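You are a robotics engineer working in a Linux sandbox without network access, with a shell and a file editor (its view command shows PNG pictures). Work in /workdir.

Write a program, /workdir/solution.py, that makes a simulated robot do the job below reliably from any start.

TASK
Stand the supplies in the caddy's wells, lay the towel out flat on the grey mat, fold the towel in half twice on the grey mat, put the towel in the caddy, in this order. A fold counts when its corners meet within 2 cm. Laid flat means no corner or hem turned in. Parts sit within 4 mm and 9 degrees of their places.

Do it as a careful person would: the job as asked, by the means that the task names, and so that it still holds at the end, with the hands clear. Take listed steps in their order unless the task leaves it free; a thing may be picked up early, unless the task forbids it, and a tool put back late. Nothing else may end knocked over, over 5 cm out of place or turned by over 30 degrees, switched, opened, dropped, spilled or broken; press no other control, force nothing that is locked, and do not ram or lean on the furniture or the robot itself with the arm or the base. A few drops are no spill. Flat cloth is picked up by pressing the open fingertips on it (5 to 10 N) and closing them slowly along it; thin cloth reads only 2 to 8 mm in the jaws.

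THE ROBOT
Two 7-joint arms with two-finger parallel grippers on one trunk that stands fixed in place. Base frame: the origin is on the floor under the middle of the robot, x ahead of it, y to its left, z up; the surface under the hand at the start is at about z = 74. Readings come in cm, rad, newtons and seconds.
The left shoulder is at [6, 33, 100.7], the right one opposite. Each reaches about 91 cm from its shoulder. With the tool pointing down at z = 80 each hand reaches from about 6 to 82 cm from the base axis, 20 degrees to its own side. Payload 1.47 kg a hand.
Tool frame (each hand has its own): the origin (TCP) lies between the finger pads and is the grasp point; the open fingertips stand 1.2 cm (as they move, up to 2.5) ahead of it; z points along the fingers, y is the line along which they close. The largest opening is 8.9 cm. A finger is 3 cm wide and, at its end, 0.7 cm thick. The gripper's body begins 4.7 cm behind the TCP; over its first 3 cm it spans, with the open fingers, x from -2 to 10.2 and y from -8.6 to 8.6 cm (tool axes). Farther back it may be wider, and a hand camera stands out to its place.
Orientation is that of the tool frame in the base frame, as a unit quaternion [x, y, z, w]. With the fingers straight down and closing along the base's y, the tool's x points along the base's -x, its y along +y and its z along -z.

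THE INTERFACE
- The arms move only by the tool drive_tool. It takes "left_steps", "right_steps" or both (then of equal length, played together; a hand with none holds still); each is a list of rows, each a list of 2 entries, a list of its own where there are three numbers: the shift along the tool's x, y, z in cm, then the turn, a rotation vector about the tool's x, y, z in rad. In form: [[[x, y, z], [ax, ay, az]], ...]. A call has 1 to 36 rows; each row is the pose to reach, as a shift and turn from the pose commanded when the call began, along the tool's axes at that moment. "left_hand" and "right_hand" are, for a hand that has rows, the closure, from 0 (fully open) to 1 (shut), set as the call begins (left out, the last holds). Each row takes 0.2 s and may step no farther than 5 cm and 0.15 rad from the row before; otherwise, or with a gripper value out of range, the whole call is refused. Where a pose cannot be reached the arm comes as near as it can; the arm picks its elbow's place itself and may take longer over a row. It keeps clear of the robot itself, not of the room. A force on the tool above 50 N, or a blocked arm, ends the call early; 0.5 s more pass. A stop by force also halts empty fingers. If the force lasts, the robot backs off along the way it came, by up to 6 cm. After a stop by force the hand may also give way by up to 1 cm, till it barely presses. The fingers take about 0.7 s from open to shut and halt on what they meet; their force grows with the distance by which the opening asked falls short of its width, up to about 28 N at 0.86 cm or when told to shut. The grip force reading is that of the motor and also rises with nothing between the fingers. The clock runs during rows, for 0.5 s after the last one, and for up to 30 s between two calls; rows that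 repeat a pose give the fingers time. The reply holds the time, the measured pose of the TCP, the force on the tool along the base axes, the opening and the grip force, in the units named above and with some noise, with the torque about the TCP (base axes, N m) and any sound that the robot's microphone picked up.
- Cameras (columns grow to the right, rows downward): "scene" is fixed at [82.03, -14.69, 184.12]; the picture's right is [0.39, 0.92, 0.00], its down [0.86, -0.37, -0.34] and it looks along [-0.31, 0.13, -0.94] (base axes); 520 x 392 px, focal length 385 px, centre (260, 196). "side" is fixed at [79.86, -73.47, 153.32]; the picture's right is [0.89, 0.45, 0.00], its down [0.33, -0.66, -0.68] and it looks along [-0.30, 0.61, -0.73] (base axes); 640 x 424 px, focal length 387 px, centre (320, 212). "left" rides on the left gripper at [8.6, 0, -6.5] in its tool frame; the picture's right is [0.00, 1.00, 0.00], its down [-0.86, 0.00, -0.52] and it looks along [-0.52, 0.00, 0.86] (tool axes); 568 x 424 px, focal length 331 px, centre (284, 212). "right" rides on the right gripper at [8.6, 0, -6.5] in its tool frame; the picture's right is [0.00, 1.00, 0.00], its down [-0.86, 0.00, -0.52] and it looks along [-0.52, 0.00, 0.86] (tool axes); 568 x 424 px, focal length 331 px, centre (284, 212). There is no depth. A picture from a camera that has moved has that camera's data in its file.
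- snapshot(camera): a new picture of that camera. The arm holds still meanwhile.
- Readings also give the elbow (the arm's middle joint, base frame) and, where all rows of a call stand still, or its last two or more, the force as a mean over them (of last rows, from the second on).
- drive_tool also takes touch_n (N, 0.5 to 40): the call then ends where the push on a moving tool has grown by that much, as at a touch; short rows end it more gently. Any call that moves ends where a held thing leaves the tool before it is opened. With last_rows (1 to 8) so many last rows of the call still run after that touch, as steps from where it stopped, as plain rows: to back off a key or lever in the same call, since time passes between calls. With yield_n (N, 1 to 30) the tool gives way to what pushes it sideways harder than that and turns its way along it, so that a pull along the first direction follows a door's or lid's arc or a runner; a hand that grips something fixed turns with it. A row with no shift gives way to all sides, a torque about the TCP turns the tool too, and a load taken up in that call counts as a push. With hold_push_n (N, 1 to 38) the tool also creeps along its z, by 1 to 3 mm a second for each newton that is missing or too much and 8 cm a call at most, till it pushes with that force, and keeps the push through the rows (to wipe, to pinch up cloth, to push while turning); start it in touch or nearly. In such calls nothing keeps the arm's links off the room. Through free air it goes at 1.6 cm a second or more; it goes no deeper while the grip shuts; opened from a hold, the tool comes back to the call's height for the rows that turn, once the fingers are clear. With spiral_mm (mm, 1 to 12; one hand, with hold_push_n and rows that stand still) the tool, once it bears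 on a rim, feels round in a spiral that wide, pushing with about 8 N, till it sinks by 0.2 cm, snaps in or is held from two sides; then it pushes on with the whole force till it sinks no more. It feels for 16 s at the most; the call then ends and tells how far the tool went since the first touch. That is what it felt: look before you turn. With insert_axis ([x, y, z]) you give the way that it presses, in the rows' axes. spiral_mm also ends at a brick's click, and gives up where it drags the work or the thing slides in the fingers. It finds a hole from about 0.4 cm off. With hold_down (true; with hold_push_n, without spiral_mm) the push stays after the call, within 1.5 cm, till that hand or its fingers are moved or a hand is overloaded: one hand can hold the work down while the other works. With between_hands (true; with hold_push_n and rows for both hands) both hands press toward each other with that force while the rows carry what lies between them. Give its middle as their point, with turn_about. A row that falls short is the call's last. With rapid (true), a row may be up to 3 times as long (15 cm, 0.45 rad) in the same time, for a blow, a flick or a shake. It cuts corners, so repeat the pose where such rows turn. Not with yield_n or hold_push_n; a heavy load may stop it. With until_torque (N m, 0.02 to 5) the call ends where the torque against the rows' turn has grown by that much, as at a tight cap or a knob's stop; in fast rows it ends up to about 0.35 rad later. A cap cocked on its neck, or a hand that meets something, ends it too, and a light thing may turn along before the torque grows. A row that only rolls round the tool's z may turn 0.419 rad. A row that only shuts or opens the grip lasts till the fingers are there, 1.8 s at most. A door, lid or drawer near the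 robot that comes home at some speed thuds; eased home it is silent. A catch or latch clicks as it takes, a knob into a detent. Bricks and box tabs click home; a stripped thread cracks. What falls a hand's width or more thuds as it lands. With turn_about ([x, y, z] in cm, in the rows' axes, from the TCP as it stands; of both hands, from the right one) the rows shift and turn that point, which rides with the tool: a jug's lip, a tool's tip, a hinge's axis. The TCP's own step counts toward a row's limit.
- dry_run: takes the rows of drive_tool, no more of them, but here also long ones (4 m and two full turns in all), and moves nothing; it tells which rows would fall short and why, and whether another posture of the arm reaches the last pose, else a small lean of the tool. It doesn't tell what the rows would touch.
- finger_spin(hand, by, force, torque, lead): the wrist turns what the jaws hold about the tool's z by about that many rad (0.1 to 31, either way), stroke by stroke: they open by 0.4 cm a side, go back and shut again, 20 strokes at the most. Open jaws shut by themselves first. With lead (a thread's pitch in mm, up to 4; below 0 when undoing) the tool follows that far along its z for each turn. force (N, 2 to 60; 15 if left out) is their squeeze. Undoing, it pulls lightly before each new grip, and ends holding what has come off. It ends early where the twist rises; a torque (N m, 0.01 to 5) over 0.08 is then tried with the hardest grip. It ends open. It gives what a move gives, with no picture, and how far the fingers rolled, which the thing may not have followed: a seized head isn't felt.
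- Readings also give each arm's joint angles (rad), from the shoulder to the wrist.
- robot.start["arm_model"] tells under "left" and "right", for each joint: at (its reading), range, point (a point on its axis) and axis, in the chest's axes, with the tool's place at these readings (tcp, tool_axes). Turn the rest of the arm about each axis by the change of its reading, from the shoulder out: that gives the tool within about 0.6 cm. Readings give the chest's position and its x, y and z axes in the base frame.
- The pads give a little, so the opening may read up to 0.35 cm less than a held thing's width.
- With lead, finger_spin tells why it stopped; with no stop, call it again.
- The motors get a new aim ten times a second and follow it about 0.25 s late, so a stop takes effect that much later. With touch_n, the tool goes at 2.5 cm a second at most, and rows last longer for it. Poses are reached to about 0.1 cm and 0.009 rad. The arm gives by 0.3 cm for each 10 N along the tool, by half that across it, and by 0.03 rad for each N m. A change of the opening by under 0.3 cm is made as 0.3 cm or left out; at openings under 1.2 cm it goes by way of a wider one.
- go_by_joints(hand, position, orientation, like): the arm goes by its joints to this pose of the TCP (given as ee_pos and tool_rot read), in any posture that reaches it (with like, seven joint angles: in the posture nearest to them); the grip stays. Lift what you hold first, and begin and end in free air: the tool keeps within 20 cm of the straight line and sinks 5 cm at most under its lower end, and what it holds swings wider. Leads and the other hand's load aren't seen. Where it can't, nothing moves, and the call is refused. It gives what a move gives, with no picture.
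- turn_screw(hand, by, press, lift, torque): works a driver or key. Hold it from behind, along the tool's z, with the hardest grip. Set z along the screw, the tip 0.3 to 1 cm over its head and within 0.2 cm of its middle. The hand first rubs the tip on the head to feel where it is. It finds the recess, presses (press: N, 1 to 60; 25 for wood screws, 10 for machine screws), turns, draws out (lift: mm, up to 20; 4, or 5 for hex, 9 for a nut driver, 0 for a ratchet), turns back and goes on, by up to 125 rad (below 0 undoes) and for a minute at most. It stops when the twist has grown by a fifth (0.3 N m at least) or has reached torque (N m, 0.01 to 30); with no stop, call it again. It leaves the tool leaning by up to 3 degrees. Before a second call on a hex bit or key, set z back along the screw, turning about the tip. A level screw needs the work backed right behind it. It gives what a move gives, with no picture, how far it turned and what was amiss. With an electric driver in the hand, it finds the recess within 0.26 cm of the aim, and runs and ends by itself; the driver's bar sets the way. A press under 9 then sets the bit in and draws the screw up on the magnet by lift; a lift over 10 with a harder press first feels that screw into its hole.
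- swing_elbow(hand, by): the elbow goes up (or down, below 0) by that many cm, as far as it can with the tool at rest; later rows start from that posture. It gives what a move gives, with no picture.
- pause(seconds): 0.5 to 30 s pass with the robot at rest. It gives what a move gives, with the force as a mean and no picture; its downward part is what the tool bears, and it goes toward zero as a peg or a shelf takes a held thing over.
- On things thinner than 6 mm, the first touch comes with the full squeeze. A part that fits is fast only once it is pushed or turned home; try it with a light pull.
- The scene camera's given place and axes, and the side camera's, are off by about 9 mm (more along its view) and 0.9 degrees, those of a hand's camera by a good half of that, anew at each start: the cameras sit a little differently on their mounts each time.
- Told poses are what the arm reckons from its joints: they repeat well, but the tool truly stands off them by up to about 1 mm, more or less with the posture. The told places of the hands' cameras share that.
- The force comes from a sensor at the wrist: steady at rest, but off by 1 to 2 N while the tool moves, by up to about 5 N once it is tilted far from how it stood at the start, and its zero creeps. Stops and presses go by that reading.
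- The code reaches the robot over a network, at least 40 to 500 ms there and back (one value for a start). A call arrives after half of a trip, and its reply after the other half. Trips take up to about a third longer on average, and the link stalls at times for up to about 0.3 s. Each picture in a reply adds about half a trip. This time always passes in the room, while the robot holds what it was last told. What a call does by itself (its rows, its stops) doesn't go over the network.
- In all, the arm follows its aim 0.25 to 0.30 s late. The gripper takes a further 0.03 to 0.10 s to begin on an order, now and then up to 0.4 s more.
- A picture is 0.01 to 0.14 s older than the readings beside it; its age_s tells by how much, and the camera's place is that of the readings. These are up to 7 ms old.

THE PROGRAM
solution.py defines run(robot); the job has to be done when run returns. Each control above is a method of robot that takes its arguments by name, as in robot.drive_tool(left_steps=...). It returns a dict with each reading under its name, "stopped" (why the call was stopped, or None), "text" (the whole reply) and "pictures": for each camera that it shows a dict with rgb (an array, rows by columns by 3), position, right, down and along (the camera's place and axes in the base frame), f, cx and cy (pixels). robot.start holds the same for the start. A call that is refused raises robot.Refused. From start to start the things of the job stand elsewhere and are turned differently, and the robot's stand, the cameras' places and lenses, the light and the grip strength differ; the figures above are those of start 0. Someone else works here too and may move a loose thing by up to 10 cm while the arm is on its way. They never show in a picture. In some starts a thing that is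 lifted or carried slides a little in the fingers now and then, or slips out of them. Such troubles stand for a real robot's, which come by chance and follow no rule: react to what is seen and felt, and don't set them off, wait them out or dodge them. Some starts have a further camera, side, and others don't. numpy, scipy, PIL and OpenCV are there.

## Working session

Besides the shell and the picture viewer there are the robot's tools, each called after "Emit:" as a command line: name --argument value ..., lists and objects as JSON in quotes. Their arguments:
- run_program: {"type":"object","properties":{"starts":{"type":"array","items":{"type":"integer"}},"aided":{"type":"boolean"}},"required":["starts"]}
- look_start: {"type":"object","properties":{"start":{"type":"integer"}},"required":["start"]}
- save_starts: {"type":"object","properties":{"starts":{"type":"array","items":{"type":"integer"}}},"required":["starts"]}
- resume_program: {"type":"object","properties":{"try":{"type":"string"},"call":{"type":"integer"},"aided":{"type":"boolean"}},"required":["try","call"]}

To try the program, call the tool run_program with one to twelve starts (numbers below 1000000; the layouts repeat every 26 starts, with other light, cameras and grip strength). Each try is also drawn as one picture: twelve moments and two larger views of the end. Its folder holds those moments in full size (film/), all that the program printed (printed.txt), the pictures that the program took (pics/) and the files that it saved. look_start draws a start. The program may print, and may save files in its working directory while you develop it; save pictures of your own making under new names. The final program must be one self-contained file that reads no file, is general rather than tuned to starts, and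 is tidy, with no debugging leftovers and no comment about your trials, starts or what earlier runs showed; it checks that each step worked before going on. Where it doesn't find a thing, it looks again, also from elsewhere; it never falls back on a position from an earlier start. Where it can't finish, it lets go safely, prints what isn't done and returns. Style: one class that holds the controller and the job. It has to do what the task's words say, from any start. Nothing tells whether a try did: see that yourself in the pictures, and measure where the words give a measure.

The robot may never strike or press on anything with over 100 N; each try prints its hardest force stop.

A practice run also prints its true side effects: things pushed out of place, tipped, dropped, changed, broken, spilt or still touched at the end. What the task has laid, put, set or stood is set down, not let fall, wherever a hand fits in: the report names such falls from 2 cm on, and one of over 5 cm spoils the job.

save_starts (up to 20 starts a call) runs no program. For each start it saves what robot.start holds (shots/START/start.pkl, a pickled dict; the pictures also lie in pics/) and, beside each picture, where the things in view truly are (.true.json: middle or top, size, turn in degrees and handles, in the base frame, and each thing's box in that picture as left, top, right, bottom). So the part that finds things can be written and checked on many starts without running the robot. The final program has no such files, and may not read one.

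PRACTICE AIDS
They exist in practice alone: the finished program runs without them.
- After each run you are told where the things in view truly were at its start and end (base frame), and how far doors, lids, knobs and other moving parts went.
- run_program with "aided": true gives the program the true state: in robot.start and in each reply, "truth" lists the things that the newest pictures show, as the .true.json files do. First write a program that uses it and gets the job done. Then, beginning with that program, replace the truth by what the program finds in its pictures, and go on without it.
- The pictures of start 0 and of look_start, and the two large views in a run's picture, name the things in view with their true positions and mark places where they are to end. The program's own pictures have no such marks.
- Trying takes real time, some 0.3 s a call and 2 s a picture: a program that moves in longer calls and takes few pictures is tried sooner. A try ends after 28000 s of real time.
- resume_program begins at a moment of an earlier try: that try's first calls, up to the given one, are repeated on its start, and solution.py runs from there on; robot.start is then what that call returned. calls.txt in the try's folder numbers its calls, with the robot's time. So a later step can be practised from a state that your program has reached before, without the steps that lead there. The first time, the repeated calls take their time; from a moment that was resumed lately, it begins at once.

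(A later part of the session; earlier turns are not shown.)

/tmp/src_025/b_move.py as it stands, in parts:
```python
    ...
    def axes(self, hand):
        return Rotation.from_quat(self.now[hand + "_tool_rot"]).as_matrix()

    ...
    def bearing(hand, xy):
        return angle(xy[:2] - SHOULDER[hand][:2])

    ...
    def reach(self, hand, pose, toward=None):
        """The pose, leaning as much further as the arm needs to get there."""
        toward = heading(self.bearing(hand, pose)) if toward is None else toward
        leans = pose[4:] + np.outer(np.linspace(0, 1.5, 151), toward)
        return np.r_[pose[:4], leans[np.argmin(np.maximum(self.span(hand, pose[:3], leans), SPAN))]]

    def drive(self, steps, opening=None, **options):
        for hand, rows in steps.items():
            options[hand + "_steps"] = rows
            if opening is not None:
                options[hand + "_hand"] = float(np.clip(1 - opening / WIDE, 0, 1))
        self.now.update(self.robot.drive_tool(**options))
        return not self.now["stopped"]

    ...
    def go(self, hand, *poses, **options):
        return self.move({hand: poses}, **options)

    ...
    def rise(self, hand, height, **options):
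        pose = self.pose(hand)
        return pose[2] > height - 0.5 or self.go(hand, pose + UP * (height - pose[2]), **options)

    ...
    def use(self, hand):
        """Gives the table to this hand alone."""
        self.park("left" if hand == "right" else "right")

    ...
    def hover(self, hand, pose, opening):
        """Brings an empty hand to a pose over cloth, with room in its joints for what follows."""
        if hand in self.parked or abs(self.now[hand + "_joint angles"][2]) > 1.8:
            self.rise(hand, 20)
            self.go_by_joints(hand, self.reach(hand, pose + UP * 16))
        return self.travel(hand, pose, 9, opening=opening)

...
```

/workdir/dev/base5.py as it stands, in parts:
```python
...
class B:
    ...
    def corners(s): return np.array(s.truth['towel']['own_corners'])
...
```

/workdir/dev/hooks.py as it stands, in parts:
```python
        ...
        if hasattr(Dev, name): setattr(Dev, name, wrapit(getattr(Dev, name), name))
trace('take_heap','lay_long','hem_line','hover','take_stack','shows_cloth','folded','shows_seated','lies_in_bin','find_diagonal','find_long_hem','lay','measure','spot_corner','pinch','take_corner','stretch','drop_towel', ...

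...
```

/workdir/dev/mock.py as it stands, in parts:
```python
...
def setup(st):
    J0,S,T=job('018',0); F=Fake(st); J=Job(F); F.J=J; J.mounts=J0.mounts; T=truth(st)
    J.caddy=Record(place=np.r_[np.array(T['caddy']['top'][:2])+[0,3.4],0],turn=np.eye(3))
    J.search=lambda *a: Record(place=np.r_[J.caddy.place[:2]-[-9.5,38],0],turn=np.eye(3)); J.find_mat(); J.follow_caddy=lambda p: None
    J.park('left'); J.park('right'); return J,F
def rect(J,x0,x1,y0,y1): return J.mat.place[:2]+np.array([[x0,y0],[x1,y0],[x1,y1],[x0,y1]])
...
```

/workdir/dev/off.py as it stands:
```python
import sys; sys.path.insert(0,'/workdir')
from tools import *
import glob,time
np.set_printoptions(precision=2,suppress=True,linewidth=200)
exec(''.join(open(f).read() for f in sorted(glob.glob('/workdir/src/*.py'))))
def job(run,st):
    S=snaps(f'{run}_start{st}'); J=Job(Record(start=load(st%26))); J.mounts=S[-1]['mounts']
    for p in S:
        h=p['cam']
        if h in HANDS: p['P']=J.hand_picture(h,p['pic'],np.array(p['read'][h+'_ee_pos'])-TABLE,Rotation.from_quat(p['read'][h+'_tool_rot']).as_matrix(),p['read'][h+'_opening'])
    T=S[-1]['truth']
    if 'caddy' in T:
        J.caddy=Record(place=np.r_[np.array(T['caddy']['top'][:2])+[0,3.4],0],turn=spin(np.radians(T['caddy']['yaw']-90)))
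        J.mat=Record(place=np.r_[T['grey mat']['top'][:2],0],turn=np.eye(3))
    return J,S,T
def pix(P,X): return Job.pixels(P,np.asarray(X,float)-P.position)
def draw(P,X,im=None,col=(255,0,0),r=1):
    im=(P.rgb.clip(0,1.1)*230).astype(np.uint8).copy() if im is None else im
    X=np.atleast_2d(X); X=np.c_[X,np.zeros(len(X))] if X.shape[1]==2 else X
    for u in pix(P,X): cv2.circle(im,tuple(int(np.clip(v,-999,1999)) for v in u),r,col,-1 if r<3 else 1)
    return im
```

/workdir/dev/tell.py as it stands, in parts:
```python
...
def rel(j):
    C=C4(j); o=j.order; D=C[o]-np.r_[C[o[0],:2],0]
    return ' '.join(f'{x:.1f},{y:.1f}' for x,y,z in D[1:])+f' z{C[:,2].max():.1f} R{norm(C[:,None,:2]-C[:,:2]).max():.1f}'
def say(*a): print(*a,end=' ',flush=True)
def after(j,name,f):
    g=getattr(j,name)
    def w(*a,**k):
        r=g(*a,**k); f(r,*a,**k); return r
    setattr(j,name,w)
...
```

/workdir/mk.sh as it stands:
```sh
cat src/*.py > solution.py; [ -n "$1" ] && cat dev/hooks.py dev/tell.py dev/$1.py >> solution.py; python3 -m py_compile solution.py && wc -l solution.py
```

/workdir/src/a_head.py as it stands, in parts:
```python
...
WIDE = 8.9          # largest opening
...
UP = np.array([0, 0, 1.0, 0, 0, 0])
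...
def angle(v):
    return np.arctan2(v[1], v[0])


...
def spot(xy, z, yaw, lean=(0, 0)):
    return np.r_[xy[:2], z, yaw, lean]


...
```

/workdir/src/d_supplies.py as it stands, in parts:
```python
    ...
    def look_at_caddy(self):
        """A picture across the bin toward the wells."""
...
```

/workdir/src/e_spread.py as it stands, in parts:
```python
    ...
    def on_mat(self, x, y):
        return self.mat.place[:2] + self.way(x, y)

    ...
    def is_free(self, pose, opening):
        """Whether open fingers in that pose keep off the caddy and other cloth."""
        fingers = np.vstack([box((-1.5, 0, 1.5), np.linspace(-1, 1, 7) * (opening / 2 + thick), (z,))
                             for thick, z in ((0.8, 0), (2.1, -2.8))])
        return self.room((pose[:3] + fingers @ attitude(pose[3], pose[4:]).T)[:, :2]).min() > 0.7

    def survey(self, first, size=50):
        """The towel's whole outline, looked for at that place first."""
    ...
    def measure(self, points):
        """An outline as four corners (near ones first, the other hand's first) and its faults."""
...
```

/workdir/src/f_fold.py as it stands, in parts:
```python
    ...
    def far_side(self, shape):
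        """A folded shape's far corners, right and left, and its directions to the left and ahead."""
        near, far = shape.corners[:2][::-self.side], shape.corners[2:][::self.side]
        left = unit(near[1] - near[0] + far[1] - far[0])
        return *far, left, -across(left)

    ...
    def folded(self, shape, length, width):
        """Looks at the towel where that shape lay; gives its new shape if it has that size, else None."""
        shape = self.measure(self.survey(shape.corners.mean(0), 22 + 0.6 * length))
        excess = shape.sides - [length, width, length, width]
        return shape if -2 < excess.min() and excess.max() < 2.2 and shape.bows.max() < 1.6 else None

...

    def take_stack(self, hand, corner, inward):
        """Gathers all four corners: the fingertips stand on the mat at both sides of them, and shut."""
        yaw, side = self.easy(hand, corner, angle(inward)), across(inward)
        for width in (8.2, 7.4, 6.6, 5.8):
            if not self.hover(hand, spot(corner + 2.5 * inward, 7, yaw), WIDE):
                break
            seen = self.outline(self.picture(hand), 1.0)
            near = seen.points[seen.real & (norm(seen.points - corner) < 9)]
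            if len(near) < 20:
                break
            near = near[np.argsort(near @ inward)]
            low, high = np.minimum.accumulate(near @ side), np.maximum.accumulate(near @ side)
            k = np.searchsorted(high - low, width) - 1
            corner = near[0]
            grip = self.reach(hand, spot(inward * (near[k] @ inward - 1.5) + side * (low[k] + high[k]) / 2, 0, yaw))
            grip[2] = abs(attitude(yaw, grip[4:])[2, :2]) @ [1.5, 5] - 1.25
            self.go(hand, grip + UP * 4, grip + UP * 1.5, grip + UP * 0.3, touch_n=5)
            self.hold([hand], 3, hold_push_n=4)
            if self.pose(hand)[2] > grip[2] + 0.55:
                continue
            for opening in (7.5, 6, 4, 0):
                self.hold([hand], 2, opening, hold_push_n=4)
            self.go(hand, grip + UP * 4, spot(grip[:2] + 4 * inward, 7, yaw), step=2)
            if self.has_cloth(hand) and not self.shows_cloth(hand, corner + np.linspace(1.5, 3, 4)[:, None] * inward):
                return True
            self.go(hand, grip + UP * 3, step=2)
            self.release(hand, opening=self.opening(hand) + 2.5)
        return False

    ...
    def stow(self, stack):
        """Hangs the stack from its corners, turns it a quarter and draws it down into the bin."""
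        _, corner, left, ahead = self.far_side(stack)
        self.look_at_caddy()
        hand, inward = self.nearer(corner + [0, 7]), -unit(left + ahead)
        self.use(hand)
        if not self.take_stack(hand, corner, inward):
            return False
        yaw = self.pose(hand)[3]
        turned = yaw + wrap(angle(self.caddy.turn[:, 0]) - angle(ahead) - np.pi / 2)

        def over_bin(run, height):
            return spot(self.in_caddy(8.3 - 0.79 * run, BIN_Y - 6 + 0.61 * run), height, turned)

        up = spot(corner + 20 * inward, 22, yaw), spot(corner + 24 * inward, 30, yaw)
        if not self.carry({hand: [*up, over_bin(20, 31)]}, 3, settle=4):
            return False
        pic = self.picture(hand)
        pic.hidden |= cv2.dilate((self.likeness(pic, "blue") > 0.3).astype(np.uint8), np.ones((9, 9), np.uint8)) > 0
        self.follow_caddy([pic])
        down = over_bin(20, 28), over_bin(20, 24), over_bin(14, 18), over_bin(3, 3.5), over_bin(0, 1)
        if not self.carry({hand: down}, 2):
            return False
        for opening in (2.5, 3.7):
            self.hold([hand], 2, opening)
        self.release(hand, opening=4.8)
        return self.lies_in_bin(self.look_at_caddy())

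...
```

View /workdir/v/a.png

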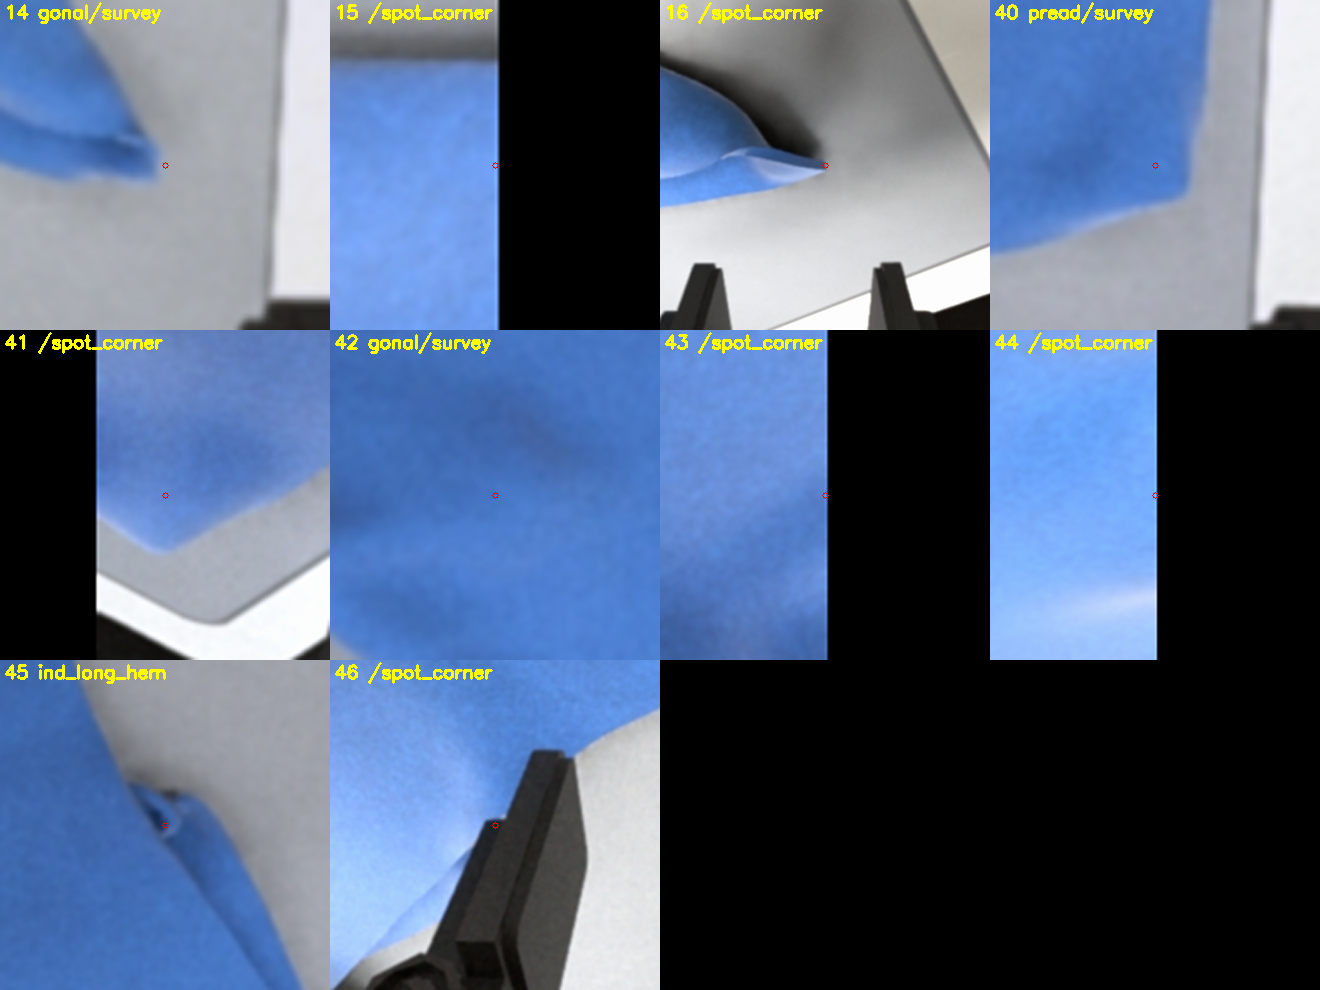

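```bash
cd /workdir; cp -r src /tmp/src_027; python3 - <<'E'
p='src/f_fold.py'; s=open(p).read()
old='''    def take_stack(self, hand, corner, inward):'''
new='''    def clear_stack(self, stack):
        """Slides the stack from the caddy, by a fingertip on its crease, until open fingers fit at its corners."""
        for _ in range(3):
            right, corner, left, ahead = self.far_side(stack)
            if self.is_free(spot(corner - 2 * (left + ahead), 0, angle(left + ahead)), WIDE + 1):
                return stack
            hand, xy = self.main, right + 3 * left - 8 * ahead
            pose = self.reach(hand, spot(xy, 0.5, self.bearing(hand, xy) + np.pi))
            self.use(hand)
            if self.hover(hand, pose + UP * 5, 0):
                self.go(hand, pose + UP * 3, pose, step=1, touch_n=3)
                row = np.r_[-left, 0] @ self.axes(hand)
                self.drive({hand: [[(row * run).tolist(), [0, 0, 0]] for run in (0, 1, 2, 3, 3)]}, hold_push_n=3)
                self.rise(hand, 8)
            stack = self.folded(stack, 20.3, 16)
            if not stack:
                break
        return None

    def take_stack(self, hand, corner, inward):'''
assert s.count(old)==1; s=s.replace(old,new)
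old='''        _, corner, left, ahead = self.far_side(stack)
        self.look_at_caddy()
'''
new='''        self.look_at_caddy()
        stack = self.clear_stack(stack)
        if not stack:
            return False
        _, corner, left, ahead = self.far_side(stack)
'''
assert s.count(old)==1; s=s.replace(old,new)
open(p,'w').write(s)
E
cat src/d_supplies.py; cat dev/mock.py
```

```text
    # ---------------------------------------------------------------- getting to know the table

    def prepare(self):
        for hand in HANDS:
            self.park(hand)
            shots = [self.robot.start["pictures"][hand]]
            for twist in (0, 1.3, -2.6):
                self.go(hand, self.pose(hand) + [0, 0, 0, twist, 0, 0], opening=WIDE)
                shots.append(self.robot.snapshot(camera=hand)["pictures"][hand])
            self.set_mount(hand, shots)
            self.go(hand, self.pose(hand) + [0, 0, 0, 1.3, 0, 0])

    def search(self, thing, enough):
        """Finds the caddy or the mat: from the scene camera, else along the table; then from near."""
        for y in (None, 15, -15, 45, -45):
            xy = np.array([48, y or 0])
            if y is not None:
                self.use(self.nearer(xy))
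            pic = self.picture("scene") if y is None else self.look(self.nearer(xy), xy, 55, lean=0.3)
            guess = self.locate(thing, [pic], xy, 90)
            if guess.score > enough / 2 and 25 < guess.place[0] < 75:
                hand = self.nearer(guess.place)
                self.use(hand)
                pics = [self.look(hand, guess.place, 22 + thing.radius, twist) for twist in (-1.3, 1.3)]
                found = max((self.fit(thing, pics, guess.place, spin(k * np.pi / 2) @ guess.turn, 2.0)
                             for k in range(4)), key=lambda found: found.score)
                if found.score > enough:
                    return found
        return None

    def find_caddy(self):
        self.caddy = self.search(CADDY, 0.36)
        if self.caddy is None:
            raise RuntimeError("the caddy was not found")
        self.parked.discard("right")

    def in_caddy(self, x, y, z=0.0):
        return self.caddy.place + self.caddy.turn @ [x, y, z]

    def floor(self, xy):
        inside = abs((xy - self.caddy.place[:2]) @ self.caddy.turn[:2, :2]) < [12.5, 13.75]
        return CADDY_FLOOR * inside.all(-1)

    # ---------------------------------------------------------------- the supplies

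    def well(self, name):
        thing = SUPPLIES[name]
        return Record(place=self.in_caddy(thing.well, WELLS_Y, CADDY_FLOOR + thing.middle),
                      turn=self.caddy.turn @ spin(np.pi / 2))

    def is_seated(self, name, found):
        return norm(found.place - self.well(name).place) < 0.6 and found.turn[2, 2] > 0.97

    def is_in_bin(self, found):
        return norm(found.place[:2] - self.in_caddy(0, BIN_Y)[:2]) < 5

    def list_supplies(self):
        """Looks over the table beside and beyond the wells for supplies that stand there."""
        pics = []
        for x, y, twist in ((-4, 18, 0.4), (14, 20, -0.5), (28, 12, 0.4)):
            xy = self.in_caddy(x, y)
            self.use(self.nearer(xy))
            pics.append(self.look(self.nearer(xy), xy, 44, twist, 0.15))
        for name, thing in SUPPLIES.items():
            found = self.locate(thing, pics, self.in_caddy(14, 12), 35, floor=self.floor)
            if found.score > 0.15:
                self.places[name] = found

    @staticmethod
    def likeliest(fits, expected):
        """The best fit; between like ones, that in which the thing's top points as expected."""
        return max(fits, key=lambda found: found.score + 0.1 * (found.turn[:, 2] @ expected.turn[:, 2] > 0.9))

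    def rest_fit(self, thing, pics, near, radius, expected):
        """The best fit among all the ways in which a thing can rest on the table."""
        return self.likeliest([self.locate(thing, pics, near, radius, rest, self.floor) for rest in RESTS], expected)

    def propped_fit(self, thing, pics, found, guess):
        """The best fit of a thing that leans on something, near a fit on the table or a first guess."""
        middle, seeds = thing.parts[0][2].mean(0), ((found, 3.0), (found, 3.0), (found, 0.3), (guess, 0.3))
        turns = np.vstack([turn(self.random.normal(0, size, (2000, 3))) @ seed.turn for seed, size in seeds])
        middles = np.repeat([seed.place + seed.turn @ middle for seed, _ in seeds], 2000, 0)
        places = middles - turns @ middle + self.random.normal([0, 0, 0.7], 0.9, middles.shape)
        clear = places[:, 2] + (turns[:, 2] @ thing.hull.T).min(1) > -0.5
        return self.fit(thing, pics, places[clear], turns[clear], 0.7, ANY_WAY)

    def examine(self, name, guess, expected):
        """Looks at a supply from three sides to tell how it stands or lies."""
        thing, xy, hand = SUPPLIES[name], guess.place[:2], self.nearer(guess.place)
        self.use(hand)
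        pics = [self.look(hand, xy, 26 if self.floor(xy) else 40, twist) for twist in (-2.0, 0, 2.0)]
        if norm(xy - self.caddy.place[:2]) < 15:
            self.follow_caddy(pics)
        found = self.rest_fit(thing, pics, xy, 6, expected)
        propped = self.propped_fit(thing, pics, found, guess)
        found, free = (propped, ANY_WAY) if propped.score > found.score + 0.12 else (found, ON_TABLE)
        if abs(found.turn[2, 2]) < 0.9 or free is ANY_WAY:
            middle, other = thing.parts[0][2].mean(0), found.turn @ turn([np.pi, 0, 0])
            flipped = self.fit(thing, pics, found.place + (found.turn - other) @ middle, other, 0.3, free)
            found = self.likeliest([found, flipped], expected)
        return found

    def hunt(self, name):
        """Finds a supply that is not where it was last seen, wherever and however it lies."""
        last, doubts = self.places.pop(name, self.well(name)), []
        spots = [self.in_caddy(x, y) for x in (0, 25, 42) for y in (-32, -5, 22)]
        for xy in sorted([last.place, *spots], key=lambda xy: norm(xy - last.place)):
            self.use(self.nearer(xy))
            guess = self.rest_fit(SUPPLIES[name], [self.look(self.nearer(xy), xy, 46, lean=0.3)], xy, 30, last)
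            if guess.score > 0.3 and all(norm(guess.place - seen.place) > 4 for seen in doubts):
                doubts.append(self.examine(name, guess, last))
                if doubts[-1].score > 0.6:
                    break
        found = max(doubts, key=lambda found: found.score, default=None)
        if found is None or found.score < 0.35:
            raise RuntimeError(f"the {name} was not found")
        self.places[name] = found

    def clutter(self, name):
        """Points on the caddy and on the other supplies, which the hand has to miss."""
        xs, ys = np.arange(-12.5, 13), np.linspace(-13.75, 6.85, 21)
        points = np.vstack([box(xs, ys[[0, -1]], (3,)), box(xs[[0, -1]], ys, (3,)), box(xs, (8.5, 12), (2,))])
        points = [self.caddy.place + points @ self.caddy.turn.T]
        for other, found in self.places.items():
            if other != name:
                hull = SUPPLIES[other].hull
                hull = np.vstack([hull, (hull[:, None] + hull).reshape(-1, 3)[::1 + len(hull) // 4] / 2])
                points.append(found.place + hull @ found.turn.T)
        return np.vstack(points)

    def strain(self, hand, pose, opening, clutter):
        """How awkward a pose is: near clutter or the table, leaning, twisted or hard to reach."""
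        axes = attitude(pose[3], pose[4:])
        x, y, z = ((clutter - pose[:3]) @ axes).T
        y = abs(y) - opening / 2
        fingers = np.max([abs(x) - 1.6, -y, 0.9 * (y - 0.8 + 0.48 * z), z], 0)
        body = np.max([-3.5 - x, x - 10.5, y - 4.5, z + 7], 0)
        camera = pose[:3] + axes @ [10.2, 0, -7.2]
        gap = min(np.minimum(fingers, body).min(), camera[2] - 1.5)
        outward = ((camera - self.caddy.place) @ self.caddy.turn[:, :2] - [45, 28]).max()
        twist = abs(pose[3] - self.bearing(hand, pose) - np.pi)
        span, lean = self.span(hand, pose[:3], pose[4:]), norm(pose[4:])
        return (3 * max(0.7 - gap, 0) + 0.15 * max(outward, 0) + lean + 20 * max(lean - 1.1, 0)
                + 0.15 * twist + 5 * max(twist - 2.3, 0) + max(span - SPAN, 0) + 0.3 * max(24 - span, 0))

    def grips(self, name, found):
        """Ways to take a supply: the closing line's yaw, the width, and the tilt seen along it."""
        thing, axis = SUPPLIES[name], found.turn[:, 2]
        if thing.sides > 4 and abs(axis[2]) < 0.985:
            lines = [(angle(axis), thing.size[0])]
        elif thing.sides > 4:
            lines = [(k * np.pi / 6, thing.size[0]) for k in range(6)]
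        else:
            level = abs(found.turn[2, :2]).min() + 0.15
            lines = [(angle(found.turn[:, k]) + np.pi / 2, thing.size[k]) for k in (0, 1) if abs(found.turn[2, k]) < level]
        return [(yaw + half, width, np.arctan2(axis[:2] @ heading(yaw + half), axis[2]))
                for yaw, width in lines for half in (0, np.pi)]

    def goals(self, name, found, yaw, tilt):
        """Where a supply so gripped may go next: (price, place, the hand's yaw, its new tilt).

        One that stands goes to its well. One that has fallen is laid in the bin, where a
        leaning hand has room to take it and stand it up.
        """
        thing, square = SUPPLIES[name], angle(self.caddy.turn[:, 0]) + np.pi / 2
        if found.turn[2, 2] > 0.985:
            first = square + (yaw - angle(found.turn[:, 0]) if thing.sides <= 4 else 0)
            return [(0, None, first + k * 2 * np.pi / thing.sides, 0) for k in range(thing.sides)]
        side = np.sign(tilt)
        return [*[(0, self.in_caddy(0, BIN_Y - 2), square + k * np.pi / 6, 0) for k in range(12)],
                (4, self.in_caddy(0, BIN_Y), square + (np.pi if side > 0 else 0), side * np.pi / 2),
                (8, self.in_caddy(0, BIN_Y), square, side * np.pi)]

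    def plan(self, name, found):
        """The easiest pair of a grip on a supply and a place to put it."""
        thing, clutter, plans = SUPPLIES[name], self.clutter(name), []
        stands = found.turn[2, 2] > 0.985
        foot = found.place[2] + (thing.hull @ found.turn[2]).min()
        for hand in HANDS:
            for yaw, width, tilt in self.grips(name, found):
                yaw = self.easy(hand, found.place, yaw)
                ahead = -heading(yaw)
                outward = ahead * np.sign(ahead @ heading(self.bearing(hand, found.place)))
                for lean in (0, 1.05) if self.is_in_bin(found) and not stands else (0,):
                    grip = self.reach(hand, spot(found.place, foot + 3.5, yaw, ahead * lean), outward)
                    axes = attitude(yaw, grip[4:])
                    grip[:3] = found.place + axes[:, 2] * 0.6
                    grip[2] = max(grip[2], foot + (thing.grip if stands else 0.3) + 1.5 * abs(axes[2, 0]))
                    cost = (self.strain(hand, grip, width + 2, clutter) + 0.7 * (hand in self.parked)
                            + 0.8 * (width > thing.size[1]))
                    for price, xy, new_yaw, new_tilt in self.goals(name, found, yaw, tilt):
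                        plan = Record(hand=hand, grip=grip, width=width, xy=xy, lean=grip[4:] @ ahead - tilt + new_tilt,
                                      yaw=new_yaw - angle(self.caddy.turn[:, 0]),
                                      place=axes.T @ (found.place - grip[:3]), turn=axes.T @ found.turn)
                        plan.cost = cost + price + self.strain(hand, self.put_pose(name, plan), width + 1, clutter)
                        plans.append(plan)
        return min(plans, key=lambda plan: plan.cost)

    def put_pose(self, name, plan):
        """The hand's pose at which the thing it holds rests at its goal."""
        xy = self.well(name).place if plan.xy is None else plan.xy
        yaw = self.easy(plan.hand, xy, plan.yaw + angle(self.caddy.turn[:, 0]))
        lean = -heading(yaw) * plan.lean
        axes = attitude(yaw, lean)
        z = CADDY_FLOOR - (SUPPLIES[name].hull @ (axes @ plan.turn)[2]).min()
        return np.r_[np.r_[xy[:2], z] - axes @ plan.place, yaw, lean]

    def pick(self, name):
        """Takes a supply where it was last seen; gives the plan it was taken by, or None."""
        thing, found = SUPPLIES[name], self.places[name]
        plan = self.plan(name, found)
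        hand, top = plan.hand, found.place[2] + (thing.hull @ found.turn[2]).max()
        self.use(hand)
        twist = plan.grip[3] - self.bearing(hand, plan.grip) - np.pi
        pics = [self.look(hand, found.place, 25, twist - np.copysign(0.9, twist))]
        seen = self.fit(thing, pics, found.place, found.turn, 0.8)
        if seen.score < 0.3:
            return None
        plan = self.plan(name, seen)
        if plan.hand != hand:
            hand = plan.hand
            self.use(hand)
        hover = plan.grip + UP * (top + 1.3 + 1.5 * np.sin(norm(plan.grip[4:])) - plan.grip[2])
        if not self.travel(hand, hover, opening=plan.width + 2):
            return None
        pics.append(self.picture(hand))
        found = self.places[name] = self.fit(thing, pics, seen.place, seen.turn, 0.3)
        if self.match(thing, pics[1:], found.place[None], found.turn[None], 0.3)[0] < 0.25:
            return None
        twist = wrap(angle((found.turn @ seen.turn.T)[:, 0])) if thing.sides <= 4 or found.turn[2, 2] < 0.985 else 0
        grip = spot(plan.grip[:2] + (found.place - seen.place)[:2], plan.grip[2], plan.grip[3] + twist,
                    spin(twist)[:2, :2] @ plan.grip[4:])
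        self.go(hand, grip + UP * (hover[2] - grip[2]), grip, step=1.0, settle=1, touch_n=4)
        short = self.pose(hand)[2] - grip[2]
        if short > 1:
            return None
        plan.place -= self.axes(hand)[2] * short
        self.hold([hand], 2, plan.width - 0.3)
        self.hold([hand], 2, 0)
        return plan if self.holds(plan) else None

    def holds(self, plan):
        return abs(self.opening(plan.hand) - plan.width) < 0.45

    def follow_caddy(self, pics):
        """Keeps track of the caddy, which slides at a light push."""
        found = self.fit(CADDY, pics, self.caddy.place, self.caddy.turn, 0.5, anchor=0.03)
        anew = self.locate(CADDY, pics, self.caddy.place, 25) if found.score < 0.2 else found
        self.caddy = anew if anew.score > found.score + 0.15 else found

    def bring(self, name, plan, height, pics):
        """Brings the held supply that high over its goal, and looks where the caddy is."""
        hand, put = plan.hand, self.put_pose(name, plan)
        there = self.travel(hand, put + UP * height, put[2] + height, step=3.5)
        self.places[name] = Record(place=np.r_[self.pose(hand)[:2], 0], turn=self.axes(hand) @ plan.turn)
        if not there or not self.holds(plan):
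            return False
        pics.append(self.picture(hand))
        self.follow_caddy(pics)
        return True

    def put(self, name, plan):
        """Sets the held supply down at its goal; tells whether it came to rest there."""
        hand, pics = plan.hand, []
        if not all(self.bring(name, plan, height, pics) for height in (CARRY, 4.5)):
            return False
        put, down = self.put_pose(name, plan), (-self.axes(hand)[2]).tolist()
        self.go(hand, *[put + UP * 3.5] * 3, put - UP * 0.7, step=0.35, touch_n=2.5)
        touch = self.pose(hand)[2]
        if plan.xy is None and touch > put[2] + 0.3:
            feel = dict(spiral_mm=4) if touch > put[2] + RIM - 0.4 else {}
            self.hold([hand], 3, hold_push_n=6, insert_axis=down, **feel)
            if self.pose(hand)[2] > max(put[2] + RIM, touch - 0.8) - 0.4:
                plan.xy = self.in_caddy(0, BIN_Y)
                return self.put(name, plan)
        self.hold([hand], 2, plan.width + 1)
        self.go(hand, self.pose(hand) + UP * 3, self.pose(hand) + UP * 8, step=2.5)
        return True

    def shows_seated(self, name, pic, enough):
        well = self.well(name)
        found = self.fit(SUPPLIES[name], [pic], well.place, well.turn, 0.2, np.eye(6)[:2])
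        return found.score > enough and self.is_seated(name, found)

    def looks_seated(self, name, hand):
        self.rise(hand, 18, opening=WIDE, settle=2)
        pic = self.picture(hand)
        self.follow_caddy([pic])
        return self.shows_seated(name, pic, 0.45)

    def look_at_caddy(self):
        """A picture across the bin toward the wells."""
        xy = self.in_caddy(0, 1)
        hand = self.nearer(xy)
        self.use(hand)
        twist = wrap(angle(self.caddy.turn[:, 1]) - self.bearing(hand, xy) - np.pi)
        pic = self.look(hand, xy, 38, np.clip(twist, -2, 2))
        self.follow_caddy([pic])
        return pic

    def empty_wells(self, pic):
        return [name for name in SUPPLIES if not self.shows_seated(name, pic, 0.25)]

    def stand_supply(self, name):
        for _ in range(14):
            if name not in self.places:
                self.hunt(name)
            if self.is_seated(name, self.places[name]):
                return
            plan = self.pick(name)
            if plan and self.put(name, plan) and plan.xy is None and self.looks_seated(name, plan.hand):
                self.places[name] = self.well(name)
                return
            self.let_go()
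            self.hunt(name)
        raise RuntimeError(f"the {name} does not stand in its well")

    def stand_supplies(self):
        self.find_caddy()
        self.list_supplies()
        for name in SUPPLIES:
            self.stand_supply(name)
        for name in self.empty_wells(self.look_at_caddy()):
            self.hunt(name)
            self.stand_supply(name)

    def let_go(self):
        """Sets down what a hand may still hold, opens it and lifts it clear."""
        for hand in HANDS:
            if hand not in self.parked:
                if self.now[hand + "_grip_force"] > 5 and self.opening(hand) > 0.14:
                    self.go(hand, self.pose(hand) * (1 - UP) + UP, step=1.0, touch_n=3)
                self.hold([hand], 2, min(self.opening(hand) + 2, WIDE))
                self.rise(hand, 14, step=3)

exec(open('/workdir/dev/off.py').read())
class Fake:
    class Refused(Exception): pass
    def __init__(s,st):
        s.start=load(st); s.now={k:v for k,v in s.start.items() if k!='pictures'}; s.poly=None; s.now['stopped']=None; s.hook=None; s.low=[]
    def drive_tool(s,**k):
        n=0
        for h in HANDS:
            if h+'_steps' in k:
                rows=np.array(k[h+'_steps']); n=len(rows); assert 1<=n<=36
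                d=np.diff(np.r_[np.zeros((1,3)),rows[:,0]],axis=0); assert norm(d).max()<=5,norm(d).max()
                Rs=Rotation.from_rotvec(np.r_[np.zeros((1,3)),rows[:,1]]); a=(Rs[:-1].inv()*Rs[1:]).magnitude().max(); assert a<=.15,a
                R=Rotation.from_quat(s.now[h+'_tool_rot']); s.now[h+'_ee_pos']=(s.now[h+'_ee_pos']+R.apply(rows[-1,0])).tolist()
                s.now[h+'_tool_rot']=(R*Rs[-1]).as_quat().tolist()
                if h+'_hand' in k: s.now[h+'_opening']=max(.9,WIDE*(1-k[h+'_hand'])); s.now[h+'_grip_force']=25*(k[h+'_hand']==1)
                s.tw(h)
        g=norm(np.subtract(s.now['left_ee_pos'],s.now['right_ee_pos'])); u=unit(np.subtract(s.now['right_ee_pos'],s.now['left_ee_pos']))
        f=3*(g>s.taut); s.now['left_ft_force']=u*f; s.now['right_ft_force']=-u*f
        s.now['t']+=.2*n+.8; return dict(s.now)
    taut=37
    def tw(s,h):
        ax=Rotation.from_quat(s.now[h+'_tool_rot']).as_matrix(); q=list(s.now[h+'_joint angles'])
        q[6]=wrap(angle(-ax[:,0])-Job.bearing(h,np.array(s.now[h+'_ee_pos']))-np.pi)*(1 if h=='left' else -1); s.now[h+'_joint angles']=q
    def go_by_joints(s,hand,position,orientation,like):
        s.now[hand+'_ee_pos']=position; s.now[hand+'_tool_rot']=orientation; s.tw(hand); s.now['t']+=3; return dict(s.now)
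    def snapshot(s,camera):
        J=s.J; shot=dict(s.start['pictures'][camera]); im=np.full((424,568,3),200,np.uint8); shot['rgb']=im
        P=J.hand_picture(camera,shot,J.tcp(camera),J.axes(camera),J.opening(camera))
        for poly,col in ((J.mat.place[:2]+box((-24.5,24.5),(-22,22),(0,))[[0,1,3,2],:2],(120,120,120)),(J.caddy.place[:2]+box((-12.5,12.5),(-13.75,13.75),(0,))[[0,1,3,2],:2],(220,130,40)),(s.poly,(50,80,190))):
            uv=np.mgrid[:424,:568][::-1].reshape(2,-1).T; xy=J.ground(P,uv,.3)
            from matplotlib.path import Path
            im.reshape(-1,3)[Path(poly).contains_points(xy)]=col
        return dict(pictures={camera:shot})
try: import matplotlib
except ImportError:
    import types
    class Path:
        def __init__(s,p): s.p=np.array(p)
        def contains_points(s,x):
            c=np.zeros(len(x),bool)
            for a,b in zip(s.p,np.roll(s.p,1,0)):
                c^=((a[1]>x[:,1])!=(b[1]>x[:,1]))&(x[:,0]<(b[0]-a[0])*(x[:,1]-a[1])/(b[1]-a[1]+1e-12)+a[0])
            return c
    m=types.ModuleType('matplotlib.path'); m.Path=Path; sys.modules['matplotlib']=types.ModuleType('matplotlib'); sys.modules['matplotlib.path']=m
def setup(st):
    J0,S,T=job('018',0); F=Fake(st); J=Job(F); F.J=J; J.mounts=J0.mounts; T=truth(st)
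    J.caddy=Record(place=np.r_[np.array(T['caddy']['top'][:2])+[0,3.4],0],turn=np.eye(3))
    J.search=lambda *a: Record(place=np.r_[J.caddy.place[:2]-[-9.5,38],0],turn=np.eye(3)); J.find_mat(); J.follow_caddy=lambda p: None
    J.park('left'); J.park('right'); return J,F
def rect(J,x0,x1,y0,y1): return J.mat.place[:2]+np.array([[x0,y0],[x1,y0],[x1,y1],[x0,y1]])
if __name__=='__main__':
  for st in (0,17,20,25):
    J,F=setup(st); b=J.bed[0]; print('start',st,J.bed)
    F.poly=rect(J,5,25,22,38); pts=J.survey(J.in_caddy(28,-5)); print('heap',J.take_heap(pts))
    first,along,out=J.line.first,J.line.along,J.line.out; print(first,along,out)
    F.poly=np.array([first,first+along*25+out*6,first+along*50,first+along*25-out*6]); print('diag',J.find_diagonal(J.survey(first+along*25)))
    F.poly=np.array([first+along*a+out*o for a,o in ((0,-3),(19.4,21.6),(25.3,17),(31.2,21.6),(50.6,-3))])
    for k in (0,1):
        J.hem_line=lambda p,a,b,f=iter((5,1) if k else (1,5)),g=J.hem_line: (g(p,a,b),next(f))[1]
        J.stretch=lambda pair,most,g=Job.stretch: (g(J,pair,most),most-4)[1]
        J.take_tip(J.other,F.poly,first); print('hem',J.find_long_hem()); del J.hem_line
    F.poly=rect(J,b-15.6+3,b+15.7+3,-19.9,19.9); J.is_in_bed=lambda s,f=iter((0,0,1)): next(f); flat=J.spread(J.on_mat(0,0)); print('smooth',flat.sides)
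    F.poly=rect(J,b-15.6,b+15.7,-19.9,19.9); flat=J.measure(J.survey(J.on_mat(0,0))); print('f1',J.fold_once(flat))
    F.poly=rect(J,b,b+15.7,-20,20); strip=J.folded(flat,40.2,15.6); print('f2',J.fold_again(strip))
    F.poly=rect(J,b,b+16,0,20.3); stack=J.folded(strip,20.3,16); print(stack.sides)
    J.shows_cloth=lambda h,p,f=iter((1,0)): (print('left',Job.shows_cloth(J,h,p),J.pose(h)),next(f))[1]
    rel=J.release
    def release(*h,**k): print('release at',J.pose(h[0])-np.r_[J.in_caddy(0,BIN_Y),0,0,0],J.now[h[0]+'_joint angles'][6]); rel(*h,**k)
    J.release=release
    print('stow',J.stow(stack)); F.poly=J.in_caddy(0,BIN_Y)[:2]+np.array([[-10,-8],[10,-8],[10,8],[-10,8]]); print(J.lies_in_bin(J.look_at_caddy()))
    print('out',J.take_heap(J.survey(J.in_caddy(28,-5)))); J.drop_towel(); J.let_go(); print(J.empty_wells(J.look_at_caddy()),J.now['t'])
```

```bash
cd /workdir; cat > /tmp/m2.py <<'E'
src=open('/workdir/dev/mock.py').read().split("if __name__=='__main__':")[0]
exec(src)
for st in (0,4,5,13,14,17,20,24,25):
    J,F=setup(st); b=J.bed[0]; y=J.bed[1]*J.side
    F.poly=rect(J,b,b+16,y,y+20.3); stack=J.measure(J.survey(J.on_mat(b+8,10*J.side),34))
    dr=F.drive_tool; n=[0]
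    def d(**k):
        if k.get('hold_push_n')==3: F.poly=F.poly-[0,3]; n[0]+=1; print('  drag from',J.pose(J.main)-np.r_[J.mat.place,0,0,0])
        return dr(**k)
    F.drive_tool=d
    r=J.clear_stack(stack); print(st,J.bed,n,r and r.local.round(1).tolist())
E
python3 /tmp/m2.py; python3 dev/mock.py 2>&1 | tail -22
```

```text
0 [-2.  0.] [0] [[-1.9, 20.3], [-2.0, 0.1], [13.9, 0.1], [13.9, 20.2]]
4 [-4.58  0.  ] [0] [[-4.5, 20.2], [-4.5, 0.1], [11.4, 0.0], [11.4, 20.2]]
5 [-2.  0.] [0] [[-1.9, 20.2], [-2.0, 0.1], [13.9, 0.0], [14.0, 20.2]]
13 [-2.  0.] [0] [[-2.0, -0.0], [-2.0, -20.2], [14.0, -20.3], [13.9, -0.1]]
14 [-2.  0.] [0] [[-1.9, 20.3], [-2.0, 0.0], [13.9, 0.0], [13.9, 20.2]]
17 [-2.  0.] [0] [[-1.9, -0.1], [-2.0, -20.2], [14.0, -20.2], [13.9, -0.1]]
  drag from [-0.33  3.07  0.5   2.74  0.    0.  ]
20 [-8.3  0. ] [1] [[-8.2, 17.2], [-8.3, -2.9], [7.6, -2.9], [7.7, 17.3]]
24 [-2.  0.] [0] [[-1.9, -0.1], [-2.0, -20.2], [14.0, -20.2], [13.9, -0.0]]
  drag from [-0.33  4.73  0.5   2.72  0.    0.  ]
25 [-8.3  1.7] [1] [[-8.3, 19.0], [-8.2, -1.3], [7.6, -1.2], [7.7, 18.9]]
f2 True
[20.15 15.93 20.24 15.96]
stow False
True
out True
release at [ 0.24 -0.06  4.    3.52 -0.   -0.  ] 8.881784197001252e-16
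['spares case', 'cell tester', 'receiver battery', 'grease pot', 'shaft oiler'] 337.39999999999964
start 25 [-8.3  1.7]
heap True
[ 36.1 -42.2] [ 0.6 -0.8] [0.8 0.6]
diag True
hem False
hem False
smooth [39.61 31.18 39.57 31.16]
f1 True
f2 True
[20.17 15.93 20.24 15.91]
stow False
True
out True
release at [ 0.19 -0.04  4.    3.35 -0.   -0.  ] -0.0
['spares case', 'cell tester', 'receiver battery', 'grease pot', 'shaft oiler'] 335.5999999999996
```

```bash
cd /workdir; sed -i "s/trace('take_heap',/trace('clear_stack','take_heap',/" dev/hooks.py; cat >> dev/tell.py <<'E'
    after(j,'clear_stack',lambda r,s: r is s or say('slid',r and rel(j) if aided else ''))
E
sh mk.sh run_job
```

```text
1469 solution.py
```

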